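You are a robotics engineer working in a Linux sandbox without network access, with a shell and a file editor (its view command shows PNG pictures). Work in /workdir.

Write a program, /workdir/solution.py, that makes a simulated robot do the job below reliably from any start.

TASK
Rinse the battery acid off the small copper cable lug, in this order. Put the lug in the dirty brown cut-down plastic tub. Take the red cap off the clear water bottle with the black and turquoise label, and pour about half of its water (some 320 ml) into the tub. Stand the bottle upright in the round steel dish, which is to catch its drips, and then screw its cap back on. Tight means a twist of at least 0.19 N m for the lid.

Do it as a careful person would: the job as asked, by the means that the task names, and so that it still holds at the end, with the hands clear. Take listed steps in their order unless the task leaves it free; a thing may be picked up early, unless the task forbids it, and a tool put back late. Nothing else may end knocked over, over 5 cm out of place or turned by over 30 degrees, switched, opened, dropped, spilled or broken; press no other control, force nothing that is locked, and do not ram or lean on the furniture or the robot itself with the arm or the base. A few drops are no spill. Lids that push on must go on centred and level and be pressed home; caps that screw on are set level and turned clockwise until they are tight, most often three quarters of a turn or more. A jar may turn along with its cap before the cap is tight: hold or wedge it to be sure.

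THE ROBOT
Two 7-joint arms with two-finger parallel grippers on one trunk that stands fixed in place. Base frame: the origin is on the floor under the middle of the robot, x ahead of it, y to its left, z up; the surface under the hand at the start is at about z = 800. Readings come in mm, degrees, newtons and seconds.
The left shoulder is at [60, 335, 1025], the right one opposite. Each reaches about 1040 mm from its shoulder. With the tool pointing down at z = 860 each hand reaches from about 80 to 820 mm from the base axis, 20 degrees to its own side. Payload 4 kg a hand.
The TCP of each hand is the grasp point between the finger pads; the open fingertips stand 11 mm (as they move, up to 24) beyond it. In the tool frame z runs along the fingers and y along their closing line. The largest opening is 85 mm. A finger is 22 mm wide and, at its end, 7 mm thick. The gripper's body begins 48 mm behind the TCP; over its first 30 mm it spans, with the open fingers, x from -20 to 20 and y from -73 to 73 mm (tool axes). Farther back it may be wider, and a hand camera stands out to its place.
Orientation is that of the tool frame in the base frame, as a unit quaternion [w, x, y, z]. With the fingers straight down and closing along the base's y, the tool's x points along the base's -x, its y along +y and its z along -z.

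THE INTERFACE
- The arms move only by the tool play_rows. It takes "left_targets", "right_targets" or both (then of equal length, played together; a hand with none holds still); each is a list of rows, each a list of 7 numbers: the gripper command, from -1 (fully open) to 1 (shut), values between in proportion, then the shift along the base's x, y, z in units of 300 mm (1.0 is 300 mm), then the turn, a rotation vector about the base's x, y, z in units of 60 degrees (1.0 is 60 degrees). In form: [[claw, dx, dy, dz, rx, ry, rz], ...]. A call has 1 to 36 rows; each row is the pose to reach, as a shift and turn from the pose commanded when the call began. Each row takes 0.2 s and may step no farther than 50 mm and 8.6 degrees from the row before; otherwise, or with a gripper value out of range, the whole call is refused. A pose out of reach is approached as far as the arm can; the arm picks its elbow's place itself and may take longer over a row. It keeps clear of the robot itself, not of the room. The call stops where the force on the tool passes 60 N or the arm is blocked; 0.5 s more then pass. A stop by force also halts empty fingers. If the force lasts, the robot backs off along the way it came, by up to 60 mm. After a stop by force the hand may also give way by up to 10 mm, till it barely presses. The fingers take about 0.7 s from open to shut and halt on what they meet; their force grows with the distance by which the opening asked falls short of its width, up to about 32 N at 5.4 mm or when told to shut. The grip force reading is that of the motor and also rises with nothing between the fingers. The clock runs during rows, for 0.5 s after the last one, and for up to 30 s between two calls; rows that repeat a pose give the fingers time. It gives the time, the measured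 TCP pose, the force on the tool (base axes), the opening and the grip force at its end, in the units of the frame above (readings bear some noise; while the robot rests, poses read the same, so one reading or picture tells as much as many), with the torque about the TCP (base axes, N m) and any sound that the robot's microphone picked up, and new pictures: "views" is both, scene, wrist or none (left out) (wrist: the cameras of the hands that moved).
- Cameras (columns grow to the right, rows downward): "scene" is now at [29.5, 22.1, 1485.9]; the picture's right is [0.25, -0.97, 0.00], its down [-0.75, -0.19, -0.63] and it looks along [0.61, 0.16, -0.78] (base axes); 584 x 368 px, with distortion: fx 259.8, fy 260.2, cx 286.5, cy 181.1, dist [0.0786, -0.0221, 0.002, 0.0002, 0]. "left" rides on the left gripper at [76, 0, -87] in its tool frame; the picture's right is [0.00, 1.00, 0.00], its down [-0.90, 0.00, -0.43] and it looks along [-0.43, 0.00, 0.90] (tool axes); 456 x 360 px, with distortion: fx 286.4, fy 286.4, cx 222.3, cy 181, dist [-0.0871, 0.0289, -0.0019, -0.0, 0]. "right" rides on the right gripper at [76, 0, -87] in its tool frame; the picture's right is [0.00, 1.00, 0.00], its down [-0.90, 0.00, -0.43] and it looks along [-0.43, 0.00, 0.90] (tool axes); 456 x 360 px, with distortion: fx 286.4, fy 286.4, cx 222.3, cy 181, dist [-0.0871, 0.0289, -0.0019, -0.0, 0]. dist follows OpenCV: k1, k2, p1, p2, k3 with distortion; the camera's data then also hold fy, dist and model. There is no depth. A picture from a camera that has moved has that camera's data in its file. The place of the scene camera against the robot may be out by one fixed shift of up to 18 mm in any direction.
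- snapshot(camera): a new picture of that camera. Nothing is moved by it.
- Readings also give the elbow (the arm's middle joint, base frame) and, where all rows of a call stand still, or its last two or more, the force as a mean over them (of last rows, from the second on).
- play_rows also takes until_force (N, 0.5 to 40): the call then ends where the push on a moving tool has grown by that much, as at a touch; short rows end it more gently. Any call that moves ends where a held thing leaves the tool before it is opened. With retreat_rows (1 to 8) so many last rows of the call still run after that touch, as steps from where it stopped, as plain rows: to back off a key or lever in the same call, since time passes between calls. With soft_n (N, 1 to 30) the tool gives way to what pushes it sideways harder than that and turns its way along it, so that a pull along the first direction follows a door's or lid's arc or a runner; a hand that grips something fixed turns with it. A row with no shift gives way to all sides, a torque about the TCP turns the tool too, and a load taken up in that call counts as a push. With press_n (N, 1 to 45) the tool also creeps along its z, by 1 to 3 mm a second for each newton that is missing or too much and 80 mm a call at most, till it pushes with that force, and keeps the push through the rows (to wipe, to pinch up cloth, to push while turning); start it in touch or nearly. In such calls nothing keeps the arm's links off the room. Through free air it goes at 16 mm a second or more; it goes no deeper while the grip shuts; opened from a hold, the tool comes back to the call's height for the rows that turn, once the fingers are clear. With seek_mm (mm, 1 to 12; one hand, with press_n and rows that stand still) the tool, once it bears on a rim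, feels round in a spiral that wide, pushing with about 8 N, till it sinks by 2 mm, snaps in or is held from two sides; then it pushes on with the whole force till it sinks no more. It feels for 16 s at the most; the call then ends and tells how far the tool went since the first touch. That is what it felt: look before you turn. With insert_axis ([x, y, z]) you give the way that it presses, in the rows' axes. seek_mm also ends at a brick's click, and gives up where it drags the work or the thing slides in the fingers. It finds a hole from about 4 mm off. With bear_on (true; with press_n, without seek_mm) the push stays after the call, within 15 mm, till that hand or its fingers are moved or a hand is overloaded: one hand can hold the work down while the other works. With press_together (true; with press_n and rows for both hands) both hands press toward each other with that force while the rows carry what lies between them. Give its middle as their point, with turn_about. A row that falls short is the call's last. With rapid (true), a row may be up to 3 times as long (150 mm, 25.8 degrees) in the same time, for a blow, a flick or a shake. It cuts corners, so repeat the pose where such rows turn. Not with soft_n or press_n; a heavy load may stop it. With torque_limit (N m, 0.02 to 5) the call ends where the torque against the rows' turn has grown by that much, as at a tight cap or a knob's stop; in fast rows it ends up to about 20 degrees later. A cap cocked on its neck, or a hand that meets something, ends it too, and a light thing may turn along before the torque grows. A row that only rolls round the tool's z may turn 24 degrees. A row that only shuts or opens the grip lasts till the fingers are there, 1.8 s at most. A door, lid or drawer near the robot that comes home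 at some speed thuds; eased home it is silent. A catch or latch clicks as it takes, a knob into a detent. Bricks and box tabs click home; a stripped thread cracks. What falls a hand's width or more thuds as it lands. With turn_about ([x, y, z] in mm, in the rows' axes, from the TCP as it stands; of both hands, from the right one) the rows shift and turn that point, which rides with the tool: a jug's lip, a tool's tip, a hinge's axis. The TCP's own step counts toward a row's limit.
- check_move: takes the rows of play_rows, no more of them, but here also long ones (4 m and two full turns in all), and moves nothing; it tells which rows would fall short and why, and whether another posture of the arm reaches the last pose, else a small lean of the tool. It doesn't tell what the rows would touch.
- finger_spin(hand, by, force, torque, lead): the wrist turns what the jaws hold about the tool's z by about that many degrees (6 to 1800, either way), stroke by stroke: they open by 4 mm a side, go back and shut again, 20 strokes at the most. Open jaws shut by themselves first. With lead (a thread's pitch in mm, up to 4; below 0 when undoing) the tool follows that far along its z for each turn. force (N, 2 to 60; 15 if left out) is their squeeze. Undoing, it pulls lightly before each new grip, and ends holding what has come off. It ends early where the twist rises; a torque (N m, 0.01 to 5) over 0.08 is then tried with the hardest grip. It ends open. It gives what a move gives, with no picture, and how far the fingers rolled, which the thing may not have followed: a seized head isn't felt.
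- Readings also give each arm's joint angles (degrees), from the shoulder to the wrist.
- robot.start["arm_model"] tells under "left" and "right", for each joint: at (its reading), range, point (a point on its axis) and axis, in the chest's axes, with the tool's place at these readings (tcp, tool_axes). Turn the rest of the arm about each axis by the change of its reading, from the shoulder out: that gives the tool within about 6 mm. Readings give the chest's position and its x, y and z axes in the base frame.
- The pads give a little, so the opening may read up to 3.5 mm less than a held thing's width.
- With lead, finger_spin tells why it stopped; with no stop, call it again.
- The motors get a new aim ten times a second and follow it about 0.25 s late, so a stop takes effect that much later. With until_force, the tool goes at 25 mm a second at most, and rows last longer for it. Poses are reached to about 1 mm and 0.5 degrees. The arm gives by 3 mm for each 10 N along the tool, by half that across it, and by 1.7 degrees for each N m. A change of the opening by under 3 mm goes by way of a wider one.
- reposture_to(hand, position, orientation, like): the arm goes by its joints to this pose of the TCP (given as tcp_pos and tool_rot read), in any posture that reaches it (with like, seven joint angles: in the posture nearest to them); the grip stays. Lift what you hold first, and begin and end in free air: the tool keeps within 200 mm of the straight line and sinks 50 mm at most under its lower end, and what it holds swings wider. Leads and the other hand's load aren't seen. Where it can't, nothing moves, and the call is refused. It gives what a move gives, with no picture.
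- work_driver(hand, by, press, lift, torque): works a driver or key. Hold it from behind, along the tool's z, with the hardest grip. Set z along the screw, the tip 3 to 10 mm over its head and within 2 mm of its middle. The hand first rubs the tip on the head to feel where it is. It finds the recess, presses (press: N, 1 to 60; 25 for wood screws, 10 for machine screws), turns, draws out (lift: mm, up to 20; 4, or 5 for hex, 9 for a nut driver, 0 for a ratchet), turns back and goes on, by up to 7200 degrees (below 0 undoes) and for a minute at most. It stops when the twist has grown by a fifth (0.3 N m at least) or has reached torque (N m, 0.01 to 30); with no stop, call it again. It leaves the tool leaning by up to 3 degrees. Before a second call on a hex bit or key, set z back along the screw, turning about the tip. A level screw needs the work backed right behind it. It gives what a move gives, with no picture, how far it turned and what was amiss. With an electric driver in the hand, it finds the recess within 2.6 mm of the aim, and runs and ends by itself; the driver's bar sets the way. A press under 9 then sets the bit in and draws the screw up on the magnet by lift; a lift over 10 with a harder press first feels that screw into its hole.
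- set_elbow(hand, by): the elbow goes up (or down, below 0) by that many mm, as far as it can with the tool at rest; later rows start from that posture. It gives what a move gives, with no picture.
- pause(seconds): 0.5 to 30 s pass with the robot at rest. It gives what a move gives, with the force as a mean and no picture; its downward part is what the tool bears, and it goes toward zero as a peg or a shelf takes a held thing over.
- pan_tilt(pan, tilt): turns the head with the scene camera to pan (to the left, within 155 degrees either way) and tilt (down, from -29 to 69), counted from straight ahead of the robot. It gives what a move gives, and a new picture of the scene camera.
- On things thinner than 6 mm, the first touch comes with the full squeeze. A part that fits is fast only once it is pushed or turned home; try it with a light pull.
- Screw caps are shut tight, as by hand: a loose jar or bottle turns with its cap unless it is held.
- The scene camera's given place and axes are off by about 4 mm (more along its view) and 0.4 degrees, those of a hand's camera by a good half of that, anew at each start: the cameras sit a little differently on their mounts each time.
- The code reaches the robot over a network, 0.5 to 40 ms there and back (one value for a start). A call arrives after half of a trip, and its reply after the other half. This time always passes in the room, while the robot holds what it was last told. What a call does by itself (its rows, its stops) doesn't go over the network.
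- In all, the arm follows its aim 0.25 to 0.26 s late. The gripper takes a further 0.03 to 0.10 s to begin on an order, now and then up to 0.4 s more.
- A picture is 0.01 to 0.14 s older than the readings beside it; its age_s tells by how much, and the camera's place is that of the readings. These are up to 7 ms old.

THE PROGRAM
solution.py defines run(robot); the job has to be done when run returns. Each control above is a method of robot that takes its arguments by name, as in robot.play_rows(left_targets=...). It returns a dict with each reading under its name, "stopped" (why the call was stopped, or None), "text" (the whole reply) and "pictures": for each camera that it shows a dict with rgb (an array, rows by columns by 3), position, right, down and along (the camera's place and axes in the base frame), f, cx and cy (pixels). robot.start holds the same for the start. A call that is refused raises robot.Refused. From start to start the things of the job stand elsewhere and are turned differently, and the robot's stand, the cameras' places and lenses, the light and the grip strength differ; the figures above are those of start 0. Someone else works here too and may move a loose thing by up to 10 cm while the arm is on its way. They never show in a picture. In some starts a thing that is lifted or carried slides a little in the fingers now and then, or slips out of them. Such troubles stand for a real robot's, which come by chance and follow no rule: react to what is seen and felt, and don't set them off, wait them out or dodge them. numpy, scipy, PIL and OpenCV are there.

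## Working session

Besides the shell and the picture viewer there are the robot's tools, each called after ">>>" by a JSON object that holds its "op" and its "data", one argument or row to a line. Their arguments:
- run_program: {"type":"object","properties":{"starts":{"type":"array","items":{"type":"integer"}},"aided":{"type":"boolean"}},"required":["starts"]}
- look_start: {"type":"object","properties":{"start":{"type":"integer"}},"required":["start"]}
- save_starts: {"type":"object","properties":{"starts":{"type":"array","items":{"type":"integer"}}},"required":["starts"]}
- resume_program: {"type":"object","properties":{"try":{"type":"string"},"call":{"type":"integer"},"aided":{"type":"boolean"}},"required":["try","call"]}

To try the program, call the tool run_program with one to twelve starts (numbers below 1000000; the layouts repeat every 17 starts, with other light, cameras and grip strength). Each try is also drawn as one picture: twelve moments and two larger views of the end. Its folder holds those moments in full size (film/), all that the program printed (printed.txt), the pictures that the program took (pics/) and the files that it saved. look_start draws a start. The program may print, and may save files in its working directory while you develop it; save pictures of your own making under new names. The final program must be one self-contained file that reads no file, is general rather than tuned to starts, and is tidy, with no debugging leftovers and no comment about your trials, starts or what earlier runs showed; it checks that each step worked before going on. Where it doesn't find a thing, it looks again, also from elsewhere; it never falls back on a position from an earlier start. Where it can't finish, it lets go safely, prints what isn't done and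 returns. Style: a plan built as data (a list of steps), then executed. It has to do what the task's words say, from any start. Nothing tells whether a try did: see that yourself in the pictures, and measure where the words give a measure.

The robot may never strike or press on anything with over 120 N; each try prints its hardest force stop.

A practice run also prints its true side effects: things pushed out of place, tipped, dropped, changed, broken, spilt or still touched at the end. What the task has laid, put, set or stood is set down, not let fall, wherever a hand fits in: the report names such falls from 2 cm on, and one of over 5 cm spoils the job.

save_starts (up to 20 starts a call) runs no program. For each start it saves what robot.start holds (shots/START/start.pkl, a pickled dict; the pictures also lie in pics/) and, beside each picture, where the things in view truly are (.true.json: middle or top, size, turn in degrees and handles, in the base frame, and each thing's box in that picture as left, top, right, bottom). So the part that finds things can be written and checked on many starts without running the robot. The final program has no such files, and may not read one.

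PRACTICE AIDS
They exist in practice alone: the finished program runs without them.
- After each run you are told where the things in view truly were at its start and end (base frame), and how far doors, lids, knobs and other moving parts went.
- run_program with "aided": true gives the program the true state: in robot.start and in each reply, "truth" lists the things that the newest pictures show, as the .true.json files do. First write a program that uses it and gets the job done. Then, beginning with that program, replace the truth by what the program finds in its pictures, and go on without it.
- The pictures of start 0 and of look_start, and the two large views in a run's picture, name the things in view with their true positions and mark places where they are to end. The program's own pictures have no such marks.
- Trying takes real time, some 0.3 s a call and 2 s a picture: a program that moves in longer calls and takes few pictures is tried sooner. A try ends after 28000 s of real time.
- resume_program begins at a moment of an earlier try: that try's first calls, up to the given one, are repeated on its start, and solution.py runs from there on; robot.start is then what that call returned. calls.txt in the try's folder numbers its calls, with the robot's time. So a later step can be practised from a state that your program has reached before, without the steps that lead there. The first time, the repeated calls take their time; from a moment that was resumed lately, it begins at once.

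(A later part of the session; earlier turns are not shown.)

```bash
cd /workdir && cat src/00_head* src/40_steps* src/50_plan*
```

```text
"""Rinse a copper cable lug: put it in the tub, uncap the water bottle, pour half of the water
over it, stand the bottle in the steel dish and screw the cap back on.

The right hand moves the lug and holds the bottle from the side. The left hand works the cap and
lends its camera. It grips the cap at a slant and turns it in strokes about the bottle's axis,
since a hand that points straight down does not reach a bottle that stands far back.

Lengths are in mm, angles in degrees, places in the base frame.
"""
from collections import namedtuple

import cv2
import numpy as np
from scipy import ndimage, signal
from scipy.spatial.transform import Rotation

UP = np.array([0.0, 0.0, 1.0])
SHOULDER = {"left": np.array([60.0, 335.0, 1025.0]), "right": np.array([60.0, -335.0, 1025.0])}

# The bench, the part of it that the arms can work on (x from, x to, y from, y to), and the things.
BENCH = 800.0
WORK_AREA = (230.0, 860.0, -680.0, 760.0)
LUG_LENGTH, LUG_WIDTH = 38.0, 16.0
TUB_RADIUS, TUB_RIM, TUB_FLOOR = 55.0, BENCH + 72.0, BENCH + 7.0
DISH_RADIUS, DISH_RIM, DISH_FLOOR = 75.0, BENCH + 41.0, BENCH + 14.0
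BOTTLE_RADIUS, BOTTLE_HEIGHT, NECK_RADIUS = 37.0, 243.0, 13.2
RING_RADIUS, RING_HEIGHT = 14.5, 221.0  # the red ring under the cap
CAP_RADIUS, CAP_HEIGHT = 16.3, 22.0
CAP_TOP = BOTTLE_HEIGHT + 3.0  # over the bottle's foot, screwed home

# The hands. Behind the fingers, the hull is made of boxes in the tool frame: x from, x to, half of y, z from, z to.
FULL_OPENING, FINGERTIP = 85.0, 24.0
WRIST, WRIST_RANGE = 310.0, (330.0, 705.0)
HAND_BOXES = ((-20, 20, 58, -80, -25), (45, 100, 30, -115, -65), (-50, 115, 60, -160, -115), (-50, 50, 50, -310, -160))
HAND_HULL = np.array([(x, y, z) for x0, x1, half, z0, z1 in HAND_BOXES for x in np.linspace(x0, x1, 5)
                      for y in np.linspace(-half, half, 5) for z in np.linspace(z0, z1, 4)])
POSTURES = {"from above": [0, 20, 0, 80, 0, 60, 0], "from the side": [30, 55, -35, 100, 10, -40, 30]}
OVERHEAD = BENCH + 300.0
LOOKOUT = {"left": BENCH + 430.0, "right": OVERHEAD}
ASIDE = 130.0  # how far to the left of the right hand's work the left camera watches it

# The grips: how far the fingers lean from straight down, and where the TCP is.
BOTTLE_SLANT, BOTTLE_GRIP = 72.0, 105.0  # over the bottle's foot
CAP_SLANT, CAP_GRIP = 30.0, 4.0  # over the cap's top
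LUG_GAPE, CAP_GAPE = 32.0, 50.0
BOTTLE_SQUEEZE = 28.0  # N; a full grip can crack the open bottle
MOST_SLIDE = 25.0  # of the bottle in the fingers; from there on, the holding hand's camera sees its ring
CARRY = TUB_RIM + BOTTLE_GRIP + MOST_SLIDE + 25.0  # the TCP's height, with the foot over tub and dish
TIP_AZIMUTH, TIP_SLANT = 70.0, -30.0  # of the grip that gives a fallen cap a quarter turn

# The pour, in grams and degrees of the bottle's tilt, and the thread.
DOSE, DOSE_MARGIN, AFTERFLOW = 320.0, 35.0, 22.0
FIRST_TILT, LAST_TILT = 85.0, 100.0
THREAD_LEAD, THREAD_RISE = 0.014, 4.0  # mm a degree; mm from tight to loose
TIGHT = 0.4  # N m


# ---------------------------------------------------------------------------------- the survey

def survey(cell):
    view = View(cell.robot.start["pictures"]["scene"])
    for thing in (LUG, TUB, BOTTLE, DISH):
        for find in thing.finder(view, WORK_AREA)[:1]:
            cell.places.setdefault(thing, find.place)
    for hand in (cell.left, cell.right):
        if hand.posture is None:
            hand.reposture("from above", raised(rest_pose(hand), LOOKOUT["left"]))
    for hand, things in ((cell.left, (BOTTLE, DISH)), (cell.right, (LUG, TUB))):
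        for thing in things:
            if thing not in cell.places:
                locate(cell, hand, thing, finder=bottle_finder(cell) if thing is BOTTLE else None)
                hand.move(rest_pose(hand))
    view = cell.left.look()
    cell.bare_places = sorted((np.array([x, y, BENCH]) for y in range(400, 641, 40) for x in (510, 480, 540)),
                              key=lambda place: max(clutter(view, place), 0.03))


def all_are_found(cell):
    return all(thing in cell.places for thing in (LUG, TUB, BOTTLE, DISH))


# ------------------------------------------------------------------------------------- the lug

def fingertips_at(place, azimuth, slant):
    frame = tool_frame(azimuth, slant)
    return Pose(place - FINGERTIP * frame[:, 2] + 11 * abs(np.sin(np.radians(slant))) * UP, frame)


def lug_grip(cell, lug):
    """Fingertips on the bench astride the lug's barrel, as upright as reach and neighbours allow."""
    hand = cell.right
    ahead = bearing(hand.shoulder, lug.place)
    off = askew(ahead, lug.azimuth)
    azimuths = [ahead + off] + [ahead + off - 180 * np.sign(off)] * bool(abs(off) > 40)
    barrel = at_height(lug.place + 7 * heading(lug.azimuth), BENCH)
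    return first_fit(hand, [fingertips_at(barrel, azimuth + more, slant)
                                  for slant in (0, 15, -15, 30) for more in (0, 20, -20) for azimuth in azimuths])


def pick_up_lug(cell):
    hand = cell.right
    rise(hand)
    hand.open(LUG_GAPE)
    locate(cell, hand, TUB)
    lug = close_in(cell, hand, LUG, locate(cell, hand, LUG), lambda lug: shifted(lug_grip(cell, lug), 58 * UP))
    grip = lug_grip(cell, lug)
    travel(hand, shifted(grip, 20 * UP))
    hand.feel(shifted(grip, -3 * UP), 3)
    hand.grasp(LUG)
    hand.move(shifted(hand.aim, 98 * UP), 0.5)


def over_tub(cell, rise_by):
    """The right hand with its fingertips so far over the middle of the tub's floor."""
    tub = at_height(cell.places[TUB], TUB_FLOOR)
    ahead = bearing(cell.right.shoulder, tub)
    poses = [fingertips_at(tub, ahead + off, slant) for slant in (0, 15) for off in (0, -30, 30, -60, 60, -90, 90)]
    return shifted(first_fit(cell.right, poses, spared=[TUB]), rise_by * UP)


def put_lug_in_tub(cell):
    hand = cell.right
    if hand.load is not LUG:
        if LUG in cell.taken and lug_is_in_tub(cell):
            return
        pick_up_lug(cell)
    close_in(cell, hand, TUB, Find(cell.places[TUB], 0), lambda _: over_tub(cell, 92))
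    hand.move(over_tub(cell, 75))
    hand.feel(over_tub(cell, 0))
    down = hand.pose.position[2] < over_tub(cell, 12).position[2]
    if down:
        hand.open(float(hand.read("opening")) + 7)  # any wider, and the knuckles wedge in the tub
    hand.move(over_tub(cell, 92), 0.4)
    if not down:
        raise Trouble("the hand met something over the tub's floor")


def lug_is_in_tub(cell):
    hand = cell.right
    rise(hand, TUB_RIM + 90)
    hand.open(LUG_GAPE)
    tub = close_in(cell, hand, TUB, Find(cell.places[TUB], 0), lambda _: over_tub(cell, 132))
    return shows_copper(hand.look(), at_height(tub.place, TUB_FLOOR + 4), TUB_RADIUS - 8)


# --------------------------------------------------------------------------- holding the bottle

def bottle_finder(cell):
    """What shows of the standing bottle from above: its cap, or else its neck."""
    if cell.capped:
        return lambda view, area: find_cap_tops(view, area, cell.ground + CAP_TOP)
    return lambda view, area: find_necks(view, area, cell.ground)


def watch(cell, place):
    """Brings the left camera to where it sees what the right hand does at a place."""
    rise(cell.left)
    cell.left.move(lookout(cell.left, place, ASIDE))


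def cap_pose(cell, place, z, off=0.0):
    """The left hand on a cap's axis, turned `off` from the line that runs out from its shoulder."""
    return Pose(at_height(place, z), tool_frame(bearing(cell.left.shoulder, place) + off, CAP_SLANT))


def stroke_span(cell, place, z):
    """How far the left hand can swing round a cap to either side."""
    for span in (50, 40, 30, 20):
        if cell.left.reaches(cap_pose(cell, place, z, span)):
            return span
    raise Trouble("the cap is out of the left hand's reach")


def centre_on_bottle(cell):
    """Looks at the bottle's top from two sides, which gives its place and the error of the camera's own."""
    hand, finder, z = cell.left, bottle_finder(cell), cell.ground + CAP_TOP + 64
    place, frames, seen = locate(cell, hand, BOTTLE, finder=finder).place, [], []
    span = stroke_span(cell, place, z)
    for off in (span, -span):
        hand.move(cap_pose(cell, place, z, off))
        if not spot(cell, hand, BOTTLE, place, 25, finder):
            raise Trouble("the bottle is not where it was")
        frames.append(hand.pose.frame)
        seen.append(cell.places[BOTTLE])
    shift = np.linalg.lstsq((frames[0] - frames[1])[:2], (seen[1] - seen[0])[:2], rcond=0.1)[0]
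    if np.linalg.norm(hand.camera_shift + shift) > 10:
        raise Trouble("the bottle is not where it was")
    hand.camera_shift += shift
    cell.places[BOTTLE] = seen[1] + frames[1] @ shift


def bottle_grip(cell, place, ground, azimuth, lead_in):
    """The right hand's side grip on a bottle, from as near to the given azimuth as is in reach."""
    for off in (0, 10, -10, 20, -20, 30, -30, 40, -40):
        grip = Pose(at_height(place, ground + BOTTLE_GRIP), tool_frame(azimuth + off, BOTTLE_SLANT))
        if all(cell.right.reaches(pose) for pose in (grip, raised(grip, CARRY), drawn_back(grip, lead_in))):
            return grip
    raise Trouble("the bottle is out of the right hand's reach")


def withdraw_right(cell):
    """Lets go of the standing bottle and waits well to the right of it, ready for a side grip."""
    hand, bottle = cell.right, cell.places[BOTTLE]
    hand.open(FULL_OPENING)
    if hand.posture == "from the side":
        hand.move(drawn_back(hand.aim, max(115 - apart(hand.aim.position, bottle), 0)), 0.4)
    rise(hand)
    waiting = Pose(np.array([450.0, min(-280.0, bottle[1] - 330), OVERHEAD]), tool_frame(90, BOTTLE_SLANT))
    if hand.posture == "from the side":
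        hand.move(waiting)
    else:
        hand.move(Pose(waiting.position, hand.aim.frame))
        hand.reposture("from the side", waiting)


def approach_bottle(cell):
    """Brings the right hand's open fingers round the bottle, while the left camera watches it stay put."""
    left, right = cell.left, cell.right
    withdraw_right(cell)
    set_cap_aside(cell)
    left.open(FULL_OPENING)
    centre_on_bottle(cell)
    place = cell.places[BOTTLE]
    grip = bottle_grip(cell, place, cell.ground, 70, lead_in=170)
    for way_left in (170, 110, 65):
        right.trim(drawn_back(grip, way_left), 1.0 if way_left > 100 else 0.5)
        if not spot(cell, left, BOTTLE, place, 5, bottle_finder(cell)):
            raise Trouble("the bottle is not where it was")
    right.move(grip, 0.5)


def hold_bottle(cell):
    left, right = cell.left, cell.right
    if np.linalg.norm(at_height(cell.places[BOTTLE], cell.ground + BOTTLE_GRIP) - right.aim.position) < 5:
        watch(cell, cell.places[BOTTLE])
    else:
        approach_bottle(cell)
    if spot(cell, left, BOTTLE, right.aim.position, 25, bottle_finder(cell)):
        right.trim(Pose(at_height(cell.places[BOTTLE], cell.ground + BOTTLE_GRIP), right.aim.frame), 0.5)
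        right.squeeze(BOTTLE, BOTTLE_SQUEEZE)
        cell.slide = 0.0
    if not (bottle_is_held(cell) and spot(cell, left, BOTTLE, right.pose.position, 8, bottle_finder(cell))):
        withdraw_right(cell)
        raise Trouble("the bottle does not stand in the middle of the grip")


def bottle_is_held(cell):
    return cell.right.load is BOTTLE


# ------------------------------------------------------------------------- carrying the bottle

def gauge_slide(cell, hand):
    """Reads off a hand's camera how far the bottle has sunk in the fingers."""
    ring = ring_rise(hand.look(), cell.right.pose)
    if ring is not None:
        cell.slide = max(RING_HEIGHT - BOTTLE_GRIP - ring, 0.0)


def carry_bottle(cell, goal):
    """Takes the upright bottle to over a pose, high enough to pass the tub and the dish."""
    hand = cell.right
    for pose in (hand.aim, goal):
        hand.move(raised(pose, CARRY + max(cell.slide - MOST_SLIDE, 0)), 0.6)
    gauge_slide(cell, hand)


def lower_bottle(cell, grip):
    """Lowers the bottle till its foot touches twice at one height, and checks that this is the ground's."""
    hand, touches = cell.right, [np.inf]
    hand.move(shifted(grip, (max(cell.slide, MOST_SLIDE) + 35) * UP), 0.5)
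    while hand.feel(shifted(grip, -15 * UP), 3.5):
        touches.append(hand.pose.position[2] - grip.position[2])
        if touches[-2] - touches[-1] < 3:
            gauge_slide(cell, hand)
            if touches[-1] < max(cell.slide, MOST_SLIDE) + 10:
                return
            break
    raise Trouble("the bottle's foot did not come down where it should")


def release_bottle(cell, grip):
    cell.right.open(FULL_OPENING)
    cell.places[BOTTLE] = grip.position
    cell.right.move(grip, 0.5)


def bottle_is_in_the_air(cell):
    return bottle_is_held(cell) and BOTTLE not in cell.places


def put_bottle_back(cell):
    if bottle_is_in_the_air(cell):
        rise(cell.left, LOOKOUT["left"])
        carry_bottle(cell, cell.home)
        lower_bottle(cell, cell.home)
        release_bottle(cell, cell.home)


def lift_bottle(cell):
    right = cell.right
    if bottle_is_in_the_air(cell):
        put_bottle_back(cell)
        hold_bottle(cell)
    watch(cell, cell.places[TUB])
    cell.home = raised(right.aim, cell.ground + BOTTLE_GRIP)
    del cell.places[BOTTLE]
    right.move(shifted(right.aim, 25 * UP), 0.2)
    right.move(raised(right.aim, CARRY), 0.4)


def bottle_hangs_well(cell):
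    if not bottle_is_in_the_air(cell):
        return False
    gauge_slide(cell, cell.right)
    return cell.slide < MOST_SLIDE


# ------------------------------------------------------------------------------- taking the cap

def unscrew_cap(cell):
    hand, place, z = cell.left, cell.places[BOTTLE], cell.ground + CAP_TOP + CAP_GRIP
    if CAP in cell.taken and cap_is_off(cell):
        return
    span = stroke_span(cell, place, z)
    hand.open(CAP_GAPE)
    hand.move(cap_pose(cell, place, z + 25, -span))
    for turned in range(0, 900, 2 * span):
        hand.trim(cap_pose(cell, place, z + min(THREAD_LEAD * turned, THREAD_RISE), -span))
        hand.grasp(CAP)
        end = cap_pose(cell, place, z + min(THREAD_LEAD * (turned + 2 * span), THREAD_RISE), span)
        hand.play(hand.path(end, 4, 7))
        if turned + 2 * span >= 280:
            if not hand.feel(shifted(end, 22 * UP)):
                hand.move(shifted(end, 45 * UP))
                cell.capped, cell.turned = False, 0.0
                return
            hand.move(end)
        hand.open(CAP_GAPE)
    raise Trouble("the cap does not come off")


def cap_is_off(cell):
    """Whether the hand has lifted the cap away or, if it has lost it, the bare neck shows."""
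    hand, place = cell.left, cell.places.get(BOTTLE)
    if hand.load is not CAP and place is not None:
        hand.open(CAP_GAPE)
        hand.move(cap_pose(cell, place, cell.ground + CAP_TOP + 64))
        cell.capped = not find_necks(hand.look(), around(place, 10), cell.ground)
    return not cell.capped


# ------------------------------------------------------------------------------------ the pour

def pour_pose(cell, azimuth, tilt):
    """The right hand's pose, with the bottle rolled about the azimuth and its lip over the tub."""
    tub, way, frame = cell.places[TUB], heading(azimuth - 90), tool_frame(azimuth, BOTTLE_SLANT)
    if tilt == 0:
        return Pose(at_height(tub - 140 * way, CARRY), frame)
    roll = turn(heading(azimuth), tilt)
    foot_below_lip = BOTTLE_HEIGHT * np.cos(np.radians(tilt)) + 23 * np.sin(np.radians(tilt))
    lip = at_height(tub - 12 * way, max(TUB_RIM + 40, BENCH + 50 + foot_below_lip))
    return Pose(lip - roll @ ((BOTTLE_HEIGHT - BOTTLE_GRIP - cell.slide) * UP + 13 * way), roll @ frame)


def pour_azimuth(cell):
    for azimuth in (70, 80, 60, 90, 50, 100, 110, 120, 130):
        if all(cell.right.reaches(pour_pose(cell, azimuth, tilt)) for tilt in (0, 60, 90)):
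            return azimuth
    raise Trouble("the tub is out of the right hand's reach")


def tilt_through(cell, azimuth, start, end, step):
    tilts = np.linspace(start, end, int(np.ceil(abs(end - start) / step)) + 1)[1:]
    cell.right.play([pour_pose(cell, azimuth, tilt) for tilt in tilts])


def dose(cell, azimuth):
    """Tilts on by small steps, weighing the bottle after each, till enough has run out."""
    tilt_through(cell, azimuth, 60, cell.tilt - 8, 2)
    tilt_through(cell, azimuth, cell.tilt - 8, cell.tilt, 0.7)
    while cell.tilt < LAST_TILT:
        missing = DOSE - AFTERFLOW - (cell.full_weight - cell.right.weigh(2))
        if missing < 0:
            break
        step = float(np.clip(missing / 70, 0.3, 1.5))
        tilt_through(cell, azimuth, cell.tilt, cell.tilt + step, 0.7)
        cell.tilt += step
    tilt_through(cell, azimuth, cell.tilt, 60, 3)


def pour(cell):
    left, right = cell.left, cell.right
    if cell.full_weight is None:
        cell.full_weight = right.weigh(5)
    carry_bottle(cell, pour_pose(cell, pour_azimuth(cell), 0))
    watch(cell, cell.places[TUB])
    if not rim_is_at(left, TUB, cell.places[TUB], 6):
        locate(cell, left, TUB, aside=ASIDE)
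        carry_bottle(cell, pour_pose(cell, pour_azimuth(cell), 0))
    azimuth = pour_azimuth(cell)
    try:
        right.move(pour_pose(cell, azimuth, 60), 0.6)
        gauge_slide(cell, left)
        if cell.slide > MOST_SLIDE:
            raise Trouble("the bottle has slid in the fingers")
        right.move(pour_pose(cell, azimuth, 60), 0.4)
        if not rim_is_at(left, TUB, cell.places[TUB], 10):
            raise Trouble("the tub is not where it was")
        dose(cell, azimuth)
    finally:
        right.move(pour_pose(cell, azimuth, 0), 0.6)


def enough_is_poured(cell):
    poured = cell.full_weight - cell.right.weigh(5)
    print(f"About {poured:.0f} ml are in the tub.")
    return poured > DOSE - DOSE_MARGIN


# ------------------------------------------------------------------------------------ the dish

def stand_bottle_in_dish(cell):
    left, right = cell.left, cell.right
    dish = locate(cell, left, DISH, aside=ASIDE).place
    if not cap_is_held(cell) and find_loose_caps(left.look(), around(dish, 55)):
        stand_cap_upright(cell)
        raise Trouble("the fallen cap lay in the dish")
    grip = bottle_grip(cell, dish, DISH_FLOOR, bearing(right.shoulder, dish) + 20, lead_in=115)
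    try:
        for approach in (carry_bottle, lower_bottle):
            approach(cell, grip)
            if not rim_is_at(left, DISH, dish, 10):
                raise Trouble("the dish is not where it was")
    except Trouble:
        if bottle_is_in_the_air(cell):
            carry_bottle(cell, drawn_back(grip, 150))
        raise
    release_bottle(cell, grip)


def bottle_is_in_dish(cell):
    return rim_is_at(cell.left, DISH, cell.places[BOTTLE], 20)


# ------------------------------------------------------------------------ the cap on the bench

def bench_grips(cell, place):
    """The left hand's usual grip on a cap that stands on the bench, from several sides."""
    return [cap_pose(cell, place, BENCH + CAP_HEIGHT + CAP_GRIP, off) for off in (-40, 40, -20, 20, 0, -65, 65)]


def middle_of_cap(place, lying):
    return at_height(place, BENCH + (CAP_RADIUS if lying else CAP_HEIGHT / 2))


def low_grip(middle, azimuth, slant):
    """Fingers that point at the middle of a cap on the bench, with their tips just clear of the bench."""
    back = (BENCH + FINGERTIP + 1 - middle[2]) * np.tan(np.radians(min(slant, 30)))
    return Pose(at_height(middle - back * heading(azimuth), BENCH + FINGERTIP + 1), tool_frame(azimuth, slant))


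def low_grips(cell, cap, slants):
    """Grips on a cap from all sides; a lying one is taken across its axis, or else by its faces."""
    ahead, lying = bearing(cell.left.shoulder, cap.place), cap.lie == ON_ITS_SIDE
    offs = sorted(range(-140, 141, 20), key=abs)
    if lying:
        along, across = askew(ahead, cap.azimuth), askew(ahead, cap.azimuth + 90)
        offs = [along, along - 180 * np.sign(along), across, across - 180 * np.sign(across)]
    return [low_grip(middle_of_cap(cap.place, lying), ahead + off, slant)
            for off in offs if abs(off) <= 140 for slant in slants]


def free_place(cell):
    """Where a cap can be set down and turned over: the hand's pose at the end of such a turn fits there."""
    places = (place for place in cell.bare_places if apart(place, cell.places.get(BOTTLE, (0, 0))) > 140)
    return first_fit(cell.left, (low_grip(at_height(place, BENCH + FINGERTIP + 1), TIP_AZIMUTH, TIP_SLANT + 90)
                                 for place in places)).position


def take_from_bench(hand, grip):
    travel(hand, shifted(grip, 75 * UP))
    hand.feel(shifted(grip, 26 * UP), 3)
    if hand.aim.position[2] < grip.position[2] + 27:
        hand.trim(hand.aim, 0.5)
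        hand.feel(grip, 3)
    try:
        if hand.pose.position[2] > grip.position[2] + 18:
            raise Trouble("something is in the way on the bench")
        hand.grasp(CAP)
    finally:
        hand.move(raised(hand.aim, grip.position[2] + 75), 0.5)


def set_down(cell, hand, pose):
    """Lowers what the hand holds to a pose on the bench by touch, lets go, and rises a little."""
    travel(hand, shifted(pose, 45 * UP))
    hand.move(shifted(pose, 22 * UP), 0.5)
    hand.feel(shifted(pose, -6 * UP), 3)
    if hand.pose.position[2] > pose.position[2] + 19:
        hand.move(shifted(pose, 60 * UP), 0.5)
        raise Trouble("something is in the way on the bench")
    cell.places[hand.load] = pose.position
    hand.open(CAP_GAPE)
    hand.move(shifted(pose, 64 * UP), 0.6)


def set_cap_aside(cell):
    if cap_is_held(cell):
        set_down(cell, cell.left, first_fit(cell.left, bench_grips(cell, free_place(cell))))
    rise(cell.left)


def examine_cap(cell):
    """Finds the loose cap, and sees from close by how it lies."""
    hand = cell.left
    rise(hand)
    hand.open(CAP_GAPE)

    def hover(cap):
        grips = bench_grips(cell, cap.place) + low_grips(cell, cap._replace(lie=UPRIGHT), (30, 45, 60))
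        return first_fit(hand, (shifted(grip, 75 * UP) for grip in grips))

    return close_in(cell, hand, CAP, locate(cell, hand, CAP), hover)


def shift_cap(cell, cap, place):
    """Brings the cap to a place, or gives it a quarter turn if it lies there already."""
    hand, lying = cell.left, cap.lie == ON_ITS_SIDE
    middle, off = middle_of_cap(cap.place, lying), askew(TIP_AZIMUTH, cap.azimuth) * lying
    tipping = apart(cap.place, place) < 40 and abs(off) < 20
    grip = first_fit(hand, [low_grip(middle, TIP_AZIMUTH + off, TIP_SLANT)] if tipping
                     else low_grips(cell, cap, (0, 15, 30, 45, -15, 60)))
    take_from_bench(hand, grip)
    frame = tool_frame(TIP_AZIMUTH, np.degrees(np.arcsin(grip.frame[2, 0])) + 90 * tipping)
    reach = frame @ grip.frame.T @ (middle - grip.position)
    set_down(cell, hand, Pose(middle_of_cap(place, lying != tipping) - reach, frame))


def stand_cap_upright(cell):
    """With the right arm out of the way, brings a fallen cap to a free place and turns it till it is upright."""
    set_cap_aside(cell)
    put_bottle_back(cell)
    withdraw_right(cell)
    cell.right.move(shifted(cell.right.aim, (0, -490 - cell.right.aim.position[1], 0)))
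    for _ in range(8):
        cap, place = examine_cap(cell), free_place(cell)
        if cap.lie == UPRIGHT and apart(cap.place, place) < 40:
            return
        shift_cap(cell, cap, place)
    raise Trouble("the cap does not come to stand upright")


def pick_up_cap(cell):
    stand_cap_upright(cell)
    hold_bottle(cell)
    cap = examine_cap(cell)
    take_from_bench(cell.left, first_fit(cell.left, bench_grips(cell, cap.place)))


def cap_is_held(cell):
    return cell.left.load is CAP


# ---------------------------------------------------------------------------- closing the bottle

def set_cap_on_neck(cell):
    hand, seated = cell.left, cell.ground + CAP_TOP + THREAD_RISE + CAP_GRIP
    over = cap_pose(cell, cell.places[BOTTLE], seated + 32)
    beside = shifted(over, -38 * heading(bearing(hand.shoulder, over.position)))
    rise(hand, seated + 50)
    hand.move(shifted(beside, 18 * UP))
    hand.move(beside, 0.5)
    view, tcp = hand.look(), hand.pose.position
    necks = find_necks(view, around(over.position, 15), cell.ground)
    caps = find_cap_tops(view, around(tcp, 15), tcp[2] - CAP_GRIP)
    if necks and caps:
        cell.places[BOTTLE] = necks[0].place
        hand.trim(Pose(at_height(necks[0].place + tcp - caps[0].place, seated + 26), over.frame), 0.5)
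        hand.feel(raised(hand.aim, seated - 8))
        if hand.pose.position[2] > seated + 6:
            hand.play([hand.aim] * 3, press_n=6, seek_mm=6, insert_axis=[0, 0, -1])
    if hand.pose.position[2] > seated + 6:
        hand.move(raised(hand.aim, seated + 40), 0.5)
        set_cap_aside(cell)
        raise Trouble("the cap does not go over the neck")
    hand.open(CAP_GAPE)
    cell.capped = True


def cap_sits_on_neck(cell):
    if not cell.capped:
        return False
    view, area, top = cell.left.look(), around(cell.places[BOTTLE], 6), cell.ground + CAP_TOP + THREAD_RISE
    for cap in find_cap_tops(view, area, top)[:1]:
        cell.places[BOTTLE] = cap.place
    cell.capped = bool(find_caps(view, widened(area, 3), top))
    return cell.capped


def screw_cap_tight(cell):
    hand, place, z = cell.left, cell.places[BOTTLE], cell.ground + CAP_TOP + THREAD_RISE + CAP_GRIP
    span, snug = stroke_span(cell, place, z), False
    while not snug and cell.turned < 720:
        hand.open(CAP_GAPE)
        hand.trim(cap_pose(cell, place, z - min(THREAD_LEAD * cell.turned, THREAD_RISE), span))
        hand.grasp(CAP)
        start = hand.aim
        end = cap_pose(cell, place, z - min(THREAD_LEAD * (cell.turned + 2 * span), THREAD_RISE), -span)
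        snug = hand.play(hand.path(end, 4, 6), torque_limit=0.25)
        cell.turned -= turn_between(start.frame, hand.pose.frame)[2]
    if not snug or cell.turned < 150:
        unscrew_cap(cell)
        set_cap_aside(cell)
        raise Trouble("the cap did not take the thread")
    for _ in range(12):
        if hand.read("wrist_torque")[2] > TIGHT:
            break
        hand.move(Pose(hand.aim.position, turn(UP, -1.5) @ hand.aim.frame))


def cap_is_tight(cell):
    twist = cell.left.read("wrist_torque")[2]
    print(f"The cap took {cell.turned:.0f} degrees and a twist of {twist:.2f} N m.")
    return twist > 0.25


def clear_hands(cell):
    cell.left.open(CAP_GAPE + 10)
    rise(cell.left)
    withdraw_right(cell)
    cell.left.move(lookout(cell.left, cell.places[BOTTLE], 0))


def all_is_in_place(cell):
    view = cell.left.look()
    caps = find_cap_tops(view, around(cell.places[BOTTLE], 15), DISH_FLOOR + CAP_TOP)
    return bool(caps and find_dishes(view, around(caps[0].place, 30)))


# ---------------------------------------------------------------------------------- letting go

def free_left_hand(cell):
    if not cell.capped:
        set_cap_aside(cell)
    cell.left.open(CAP_GAPE + 10)
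    rise(cell.left, LOOKOUT["left"])
    cell.left.move(rest_pose(cell.left))


def free_right_hand(cell):
    hand = cell.right
    if hand.load is LUG:
        set_down(cell, hand, lug_grip(cell, Find(cell.places[LUG], 0)))
    put_bottle_back(cell)
    if hand.posture == "from the side":
        withdraw_right(cell)
    rise(hand)


# ------------------------------------------------------------------------------------ the plan

# Before each try at a step, those of its `needs` whose checks do not hold are carried out.
Step = namedtuple("Step", "goal act check tries needs", defaults=((),))

HOLD = Step("take hold of the bottle", hold_bottle, bottle_is_held, 4)
UNCAP = Step("take the cap off", unscrew_cap, cap_is_off, 3, [HOLD])
LIFT = Step("lift the bottle", lift_bottle, bottle_hangs_well, 6, [HOLD, UNCAP])
FETCH_CAP = Step("pick up the cap from the bench", pick_up_cap, cap_is_held, 4)
SET_CAP = Step("set the cap on the neck", set_cap_on_neck, cap_sits_on_neck, 4, [FETCH_CAP])

PLAN = [
    Step("find the lug, the tub, the bottle and the dish", survey, all_are_found, 2),
    Step("put the lug in the tub", put_lug_in_tub, lug_is_in_tub, 6),
    HOLD,
    UNCAP,
    LIFT,
    Step("pour half of the water into the tub", pour, enough_is_poured, 5, [LIFT]),
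    Step("stand the bottle in the dish", stand_bottle_in_dish, bottle_is_in_dish, 5, [LIFT]),
    HOLD,
    SET_CAP,
    Step("screw the cap tight", screw_cap_tight, cap_is_tight, 3, [SET_CAP]),
    Step("take the hands away", clear_hands, all_is_in_place, 2),
]


def carry_out(cell, step):
    for _ in range(step.tries):
        try:
            if not all(need.check(cell) or carry_out(cell, need) for need in step.needs):
                return False
            step.act(cell)
            if step.check(cell):
                return True
            print(f"Tried to {step.goal}, but the check failed.")
        except Trouble as trouble:
            print(f"Tried to {step.goal}, but {trouble}.")
    return False


def let_go(cell):
    """Sets down what the hands hold and takes them away, as far as that can be done safely."""
    for free_hand in (free_left_hand, free_right_hand):
        try:
            free_hand(cell)
        except Trouble as trouble:
            print(f"Tried to let go, but {trouble}.")


def run(robot):
    cell = Cell(robot)
    for done, step in enumerate(PLAN):
        if not carry_out(cell, step):
            let_go(cell)
            print("Not done: " + "; ".join(step.goal for step in PLAN[done:]) + ".")
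            return
    print("The job is done.")
```

```bash
cd /workdir && cat src/10_geom* src/30_hand* dev/shim.py
```

```text
# ------------------------------------------------------------------------------------ geometry

def turn(axis, degrees):
    """The rotation matrix of a turn about a unit axis."""
    return Rotation.from_rotvec(np.asarray(axis, float) * degrees, degrees=True).as_matrix()


def turn_between(start, end):
    """The rotation vector, in degrees, that takes one orientation to another."""
    return Rotation.from_matrix(end @ start.T).as_rotvec(degrees=True)


def heading(azimuth):
    return np.array([np.cos(np.radians(azimuth)), np.sin(np.radians(azimuth)), 0.0])


def bearing(start, end):
    return float(np.degrees(np.arctan2(end[1] - start[1], end[0] - start[0])))


def askew(azimuth, other):
    """The least turn, within 90 degrees, that lays a line of one azimuth along another."""
    return (other - azimuth + 90) % 180 - 90


def apart(a, b):
    """The distance of two places as seen from above."""
    return float(np.hypot(a[0] - b[0], a[1] - b[1]))


def at_height(place, z):
    return np.array([place[0], place[1], z], float)


def around(place, reach):
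    return (place[0] - reach, place[0] + reach, place[1] - reach, place[1] + reach)


def widened(area, margin):
    return (area[0] - margin, area[1] + margin, area[2] - margin, area[3] + margin)


def middle_of(area, z):
    return np.array([np.mean(area[:2]), np.mean(area[2:]), z])


def inside(area, place):
    return area[0] <= place[0] <= area[1] and area[2] <= place[1] <= area[3]


def tool_frame(azimuth, slant):
    """Fingers that lean from straight down toward the azimuth; they close level, camera on top."""
    return turn(UP, azimuth) @ turn([0, 1, 0], -slant) @ np.diag([1.0, -1.0, -1.0])


# --------------------------------------------------------------------------------------- hands

Pose = namedtuple("Pose", "position frame")


class Trouble(Exception):
    """Something did not go as planned; another try may mend it."""


def between(start, end, share):
    twist = Rotation.from_rotvec(turn_between(start.frame, end.frame) * share, degrees=True)
    return Pose(start.position + (end.position - start.position) * share, twist.as_matrix() @ start.frame)


def shifted(pose, shift):
    return Pose(pose.position + shift, pose.frame)


def raised(pose, z):
    return Pose(at_height(pose.position, z), pose.frame)


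def drawn_back(pose, length):
    return shifted(pose, -length * pose.frame[:, 2])


class Hand:
    """An arm with its gripper and camera; `aim` is the pose that it was last told to take."""

    def __init__(self, cell, side):
        self.cell, self.side, self.shoulder = cell, side, SHOULDER[side]
        self.aim, self.claw = self.pose, -1.0
        self.load = None
        self.posture = None
        self.camera_shift = np.zeros(3)

    def read(self, name):
        return np.array(self.cell.readings[f"{self.side}_{name}"], float)

    @property
    def pose(self):
        w, x, y, z = self.read("tool_rot")
        return Pose(self.read("tcp_pos"), Rotation.from_quat([x, y, z, w]).as_matrix())

    def reaches(self, pose):
        return WRIST_RANGE[0] <= np.linalg.norm(drawn_back(pose, WRIST).position - self.shoulder) <= WRIST_RANGE[1]

    def clearance(self, pose, spared=()):
        """How far the hand, at a pose, keeps from the bottle and from the walls of the tub and the dish."""
        gape = float(self.read("opening")) / 2
        fingers = [(x, y, z) for x in (-11, 0, 11) for y in (-gape - 8, -gape, gape, gape + 8) for z in (-25, 0, 22)]
        hull = pose.position + np.vstack([HAND_HULL, fingers]) @ pose.frame.T
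        gaps = [np.inf]
        for thing in {TUB, DISH, BOTTLE}.intersection(self.cell.places).difference(spared):
            across = np.linalg.norm((hull - self.cell.places[thing])[:, :2], axis=1) - thing.radius
            gaps.append(np.maximum(np.abs(across) if thing is DISH else across, hull[:, 2] - thing.top).min())
        return min(gaps)

    def look(self):
        view = View(self.cell.call("snapshot", camera=self.side)["pictures"][self.side])
        view.position += self.pose.frame @ self.camera_shift
        return view

    def weigh(self, seconds):
        """The grams that the hand bears."""
        self.cell.call("pause", seconds=seconds)
        self.check_load()
        return float(-self.read("mean force")[2] / 0.00981)

    def check_load(self, stopped=None):
        met_nothing = self.read("opening") < (1 - self.claw) / 2 * FULL_OPENING + 2.5
        if self.load and (met_nothing or "left the tool" in (stopped or "")):
            lost, self.load = self.load, None
            self.cell.places[lost] = self.pose.position
            raise Trouble(f"the {lost.name} slipped out of the fingers")

    def play(self, poses, **guards):
        """Goes through poses, and tells whether one of the guards of play_rows ended that early."""
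        for first in range(0, len(poses), 36):
            part = poses[first:first + 36]
            rows = np.array([[self.claw, *(pose.position - self.aim.position) / 300,
                              *turn_between(self.aim.frame, pose.frame) / 60] for pose in part])
            stopped = self.cell.call("play_rows", **{f"{self.side}_targets": rows.tolist()}, **guards)["stopped"]
            missed = np.linalg.norm(self.pose.position - part[-1].position)
            self.aim = self.pose if stopped or missed > 5 else part[-1]
            self.check_load(stopped)
            if stopped and guards:
                return True
            if stopped or (missed > 15 and not guards):
                raise Trouble(f"the {self.side} hand did not get there: {stopped or 'it fell short'}")
        return False

    def path(self, goal, mm, degrees, eased=False):
        """The rows of a straight way, with steps no longer than those given."""
        steps = max(np.linalg.norm(goal.position - self.aim.position) / mm,
                    np.linalg.norm(turn_between(self.aim.frame, goal.frame)) / degrees, 1)
        shares = np.linspace(0, 1, int(np.ceil(steps * (1.5 if eased else 1))) + 1)[1:]
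        return [between(self.aim, goal, s * s * (3 - 2 * s) if eased else s) for s in shares]

    def move(self, goal, pace=1.0):
        if not (np.allclose(goal.position, self.aim.position) and np.allclose(goal.frame, self.aim.frame)):
            self.play(self.path(goal, 45 * pace, 8 * pace, eased=True))

    def trim(self, goal, pace=1.0):
        """Moves, and then takes out most of what the reading is still off by."""
        self.move(goal, pace)
        error = goal.position - self.pose.position
        if np.linalg.norm(error) > 1:
            self.move(shifted(self.aim, 0.6 * error))

    def feel(self, goal, newtons=4):
        """Moves slowly, and tells whether a touch ended the move."""
        return self.play(self.path(goal, 4, 2), until_force=newtons)

    def reposture(self, posture, goal):
        x, y, z, w = Rotation.from_matrix(goal.frame).as_quat().tolist()
        stopped = self.cell.call("reposture_to", hand=self.side, position=goal.position.tolist(),
                                 orientation=[w, x, y, z], like=POSTURES[posture])["stopped"]
        self.aim, self.posture = self.pose, None if stopped else posture
        if stopped:
            raise Trouble(f"the {self.side} arm did not change its posture: {stopped}")

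    def open(self, width):
        self.load, self.claw = None, 1 - 2 * width / FULL_OPENING
        self.play([self.aim])

    def grasp(self, thing, width=0.0):
        """Shuts the fingers toward a width, and checks by opening and force what they hold."""
        before = float(self.read("opening"))
        self.open(width)
        after = float(self.read("opening"))
        if not thing.widths[0] <= after <= thing.widths[1] or self.read("grasp_force") < 3:
            self.open(before)
            raise Trouble(f"the fingers shut to {after:.0f} mm without holding the {thing.name}")
        self.load = thing
        self.cell.taken.add(thing)

    def squeeze(self, thing, newtons):
        """Grasps with about the given force, which grows as the asked width falls short of the thing's."""
        width = thing.widths[1] - 10.5
        self.open(thing.widths[1])
        for _ in range(3):
            self.grasp(thing, width)
            lacking = newtons - float(self.read("grasp_force"))
            if lacking < 4:
                break
            width -= max(3.2, lacking / 3.3)


class Cell:
    """The robot, and what is known of the things and of the job so far."""

    def __init__(self, robot):
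        self.robot, self.readings = robot, dict(robot.start)
        self.left, self.right = Hand(self, "left"), Hand(self, "right")
        self.places, self.taken = {}, set()  # where things were last seen or left; those ever grasped
        self.bare_places = []  # where the cap may be set down
        self.home = None  # the grip at which the bottle was lifted
        self.slide = 0.0  # how far the bottle is known to have sunk in the fingers
        self.full_weight, self.tilt = None, FIRST_TILT
        self.capped, self.turned = True, 0.0

    @property
    def ground(self):
        """The height of what the bottle stands on."""
        bottle, dish = self.places.get(BOTTLE), self.places.get(DISH)
        return DISH_FLOOR if bottle is not None and dish is not None and apart(bottle, dish) < 45 else BENCH

    def call(self, control, **arguments):
        try:
            reply = getattr(self.robot, control)(**arguments)
        except self.robot.Refused as refusal:
            raise Trouble(f"{control} was refused: {refusal}") from refusal
        self.readings.update(reply)
        return reply


# ---------------------------------------------------------------------------- looking for things

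def rest_pose(hand):
    side = np.sign(hand.shoulder[1])
    return Pose(np.array([400.0, 500.0 * side, LOOKOUT[hand.side]]), tool_frame(25 * side, CAP_SLANT))


def rise(hand, z=OVERHEAD):
    """Goes straight up, by default to where the hand passes over everything on the bench."""
    if hand.aim.position[2] < z - 3:
        hand.move(raised(hand.aim, z))


def unwind(hand):
    """Brings an arm that works from above back into its posture, if its rolling joints have wound far."""
    if np.abs(hand.read("joint angles")[[0, 2, 4]]).max() > 100:
        rise(hand, OVERHEAD + 50)
        frame = tool_frame(bearing(hand.shoulder, hand.aim.position), CAP_SLANT)
        hand.reposture("from above", Pose(hand.aim.position, frame))


def travel(hand, goal):
    """Goes straight to a pose where that way is clear, else over the top of everything."""
    unwind(hand)
    if min(hand.clearance(pose) for pose in hand.path(goal, 15, 10)) < 8:
        rise(hand)
        hand.move(raised(goal, max(goal.position[2], OVERHEAD)))
    hand.move(goal)


def lookout(hand, place, aside):
    """A pose from which the hand's camera looks down at a place, `aside` to the left of it."""
    azimuth = bearing(hand.shoulder, place)
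    spot = at_height(place, LOOKOUT[hand.side]) - 95 * heading(azimuth) + aside * heading(azimuth + 90)
    azimuth = bearing(hand.shoulder, spot)
    pose = Pose(spot, tool_frame(azimuth, CAP_SLANT))
    while not hand.reaches(pose) and apart(pose.position, hand.shoulder) > 300:
        pose = shifted(pose, -10 * heading(azimuth))
    return pose


def guesses(cell, hand, thing):
    """Where to look: where the thing was, where the head sees its like, then all over the bench."""
    if thing in cell.places:
        yield cell.places[thing]
    hand.move(rest_pose(hand))
    for pan in (25, -20):
        view = View(cell.call("pan_tilt", pan=pan, tilt=52)["pictures"]["scene"])
        yield from (find.place for find in thing.finder(view, WORK_AREA)[:2])
    side = np.sign(hand.shoulder[1])
    for y in (220, 0, 440, -220, 660, -440):
        yield from (np.array([x, y * side, BENCH]) for x in (680, 430))


def spot(cell, hand, thing, guess, reach, finder=None):
    """Looks for a thing near a guess, from where the hand is, and notes its place."""
    finds = (finder or thing.finder)(hand.look(), around(guess, reach))
    if not finds:
        return None
    find = max(finds, key=lambda find: find.score - apart(find.place, guess) / 1000)
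    cell.places[thing] = find.place
    return find


def rim_is_at(hand, thing, place, leeway):
    """Whether the rim of the tub or the dish shows at a place, though it be half hidden."""
    rims = find_rims(hand.look(), around(place, leeway), thing.radius, thing.top)
    return any(rim.score > 0.28 for rim, _, _ in rims)


def locate(cell, hand, thing, aside=0.0, finder=None):
    """Finds a thing with a hand's camera, wherever it is."""
    rise(hand)
    unwind(hand)
    for guess in guesses(cell, hand, thing):
        hand.move(lookout(hand, guess, aside))
        find = spot(cell, hand, thing, guess, 150, finder)
        if find:
            return find
    raise Trouble(f"the {thing.name} is nowhere to be seen")


def close_in(cell, hand, thing, find, hover):
    """Brings the hand to the pose `hover(find)` close over a thing, till that is seen to stay put."""
    for _ in range(4):
        travel(hand, hover(find))
        guess, find = find.place, spot(cell, hand, thing, find.place, 110)
        if find and apart(find.place, guess) < 10:
            return find
        find = find or locate(cell, hand, thing)
    raise Trouble(f"the {thing.name} does not stay where it is seen")


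def first_fit(hand, poses, spared=()):
    """The first of some poses that the hand reaches without brushing anything."""
    for pose in poses:
        if hand.reaches(pose) and hand.clearance(pose, spared) > 5:
            return pose
    raise Trouble(f"the {hand.side} hand has no room or reach to work there")


# ---- DEV SHIM (never part of the final program)
import pickle as _pk, time as _tm, traceback as _tb
np.set_printoptions(precision=1, suppress=True, linewidth=200)
_S = dict(n=0, truth={}, log=open('log.txt', 'w'), step='')
_NAMES = {'cable lug': 'lug', 'cut-down tub': 'tub', 'deionised water bottle': 'bottle', 'lid': 'lid', 'steel parts dish': 'dish', 'dish': 'dishtop'}
_print = print
def _log(*a):
    _print(*a, file=_S['log']); _S['log'].flush()
def print(*a):
    _log('##', *a); _print(*a)
def _truth(reply):
    fresh = {}
    for th in reply.get('truth') or []:
        if th['name'] in _NAMES:
            fresh[_NAMES[th['name']]] = {k: v for k, v in th.items() if k not in ('name', 'size', 'box')}
    _S['truth'].update(fresh)
    return fresh
_call = Cell.call
def _logged(self, control, **k):
    try:
        r = _call(self, control, **k)
    except Trouble as e:
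        _log('REFUSED', e); raise
    fresh = _truth(r)
    side = k.get('hand') or k.get('camera') or ('left' if 'left_targets' in k else 'right')
    extra = {a: b for a, b in k.items() if not a.endswith('targets') and a not in ('position', 'orientation', 'like', 'hand', 'camera')}
    rows = k.get(side + '_targets')
    R = self.readings
    if control in ('snapshot', 'pan_tilt'):
        cam = k.get('camera', 'scene')
        _pk.dump(dict(pic=r['pictures'][cam], truth=fresh, step=_S['step'], shift=getattr(self, cam).camera_shift.copy() if cam != 'scene' else None, state={a: b for a, b in R.items() if a not in ('pictures', 'truth', 'arm_model')}), open(f"snap_{_S['n']:03d}_{cam}_{_S['step']}.pkl", 'wb'))
        _log(f"{R['clock']:6.1f} snap {_S['n']} {cam}", '; '.join(f"{n} {np.array(t.get('centre', t.get('top')))} y{t.get('yaw')} t{t.get('tilt')}" for n, t in fresh.items() if n != 'dishtop'))
        _S['n'] += 1
    else:
        g = lambda n: np.array(R[f'{side}_{n}'])
        _log(f"{R['clock']:6.1f} {control[:6]} {side[0]} {len(rows) if rows else ''} {extra or ''} p{g('tcp_pos')} w{g('opening')}/{g('grasp_force'):.0f} e{g('elbow').round().astype(int)} F{g('contact_force')} T{np.round(g('wrist_torque'), 2).tolist()} q{g('joint angles').round().astype(int)}")
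    for l in r.get('text', '').split('\n'):
        if l and not l.startswith(('left', 'right', 'clock', 'chest', 'head', 'taken')): _log('      >', l[:260])
    return r
Cell.call = _logged
_spot = spot
def spot(cell, hand, thing, guess, reach, finder=None):
    f = _spot(cell, hand, thing, guess, reach, finder)
    t = _S['truth'].get({'cap': 'lid'}.get(thing.name, thing.name))
    _log('      spot', thing.name, f and (f.place, round(float(f.score), 2), round(f.azimuth), f.lie), 'ERR', f and t and f.place[:2] - t['centre'][:2], 'shift', hand.camera_shift)
    return f
_gauge = gauge_slide
def gauge_slide(cell, hand):
    _gauge(cell, hand); t = _S['truth'].get('bottle'); r = cell.right.pose
    true = t and 16 - (tool_frame(0, 72) @ r.frame.T @ (np.array(t['centre']) - r.position))[2]
    _log('      gauge', hand.side, round(cell.slide, 1), 'true', true and round(true, 1))
_carry = carry_out
def carry_out(cell, step):
    _S['step'] = step.act.__name__[:10]; _log('=====', step.goal)
    ok = _carry(cell, step)
    _log(f"[{cell.readings['clock']:.0f}s/{_tm.time() - _S['t0']:.0f}] {step.act.__name__} {ok}")
    return ok
_run = run
def run(robot):
    _S['t0'] = _tm.time(); _log(_truth(robot.start))
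    try:
        _run(robot)
    except Exception:
        _log(_tb.format_exc()); raise
```

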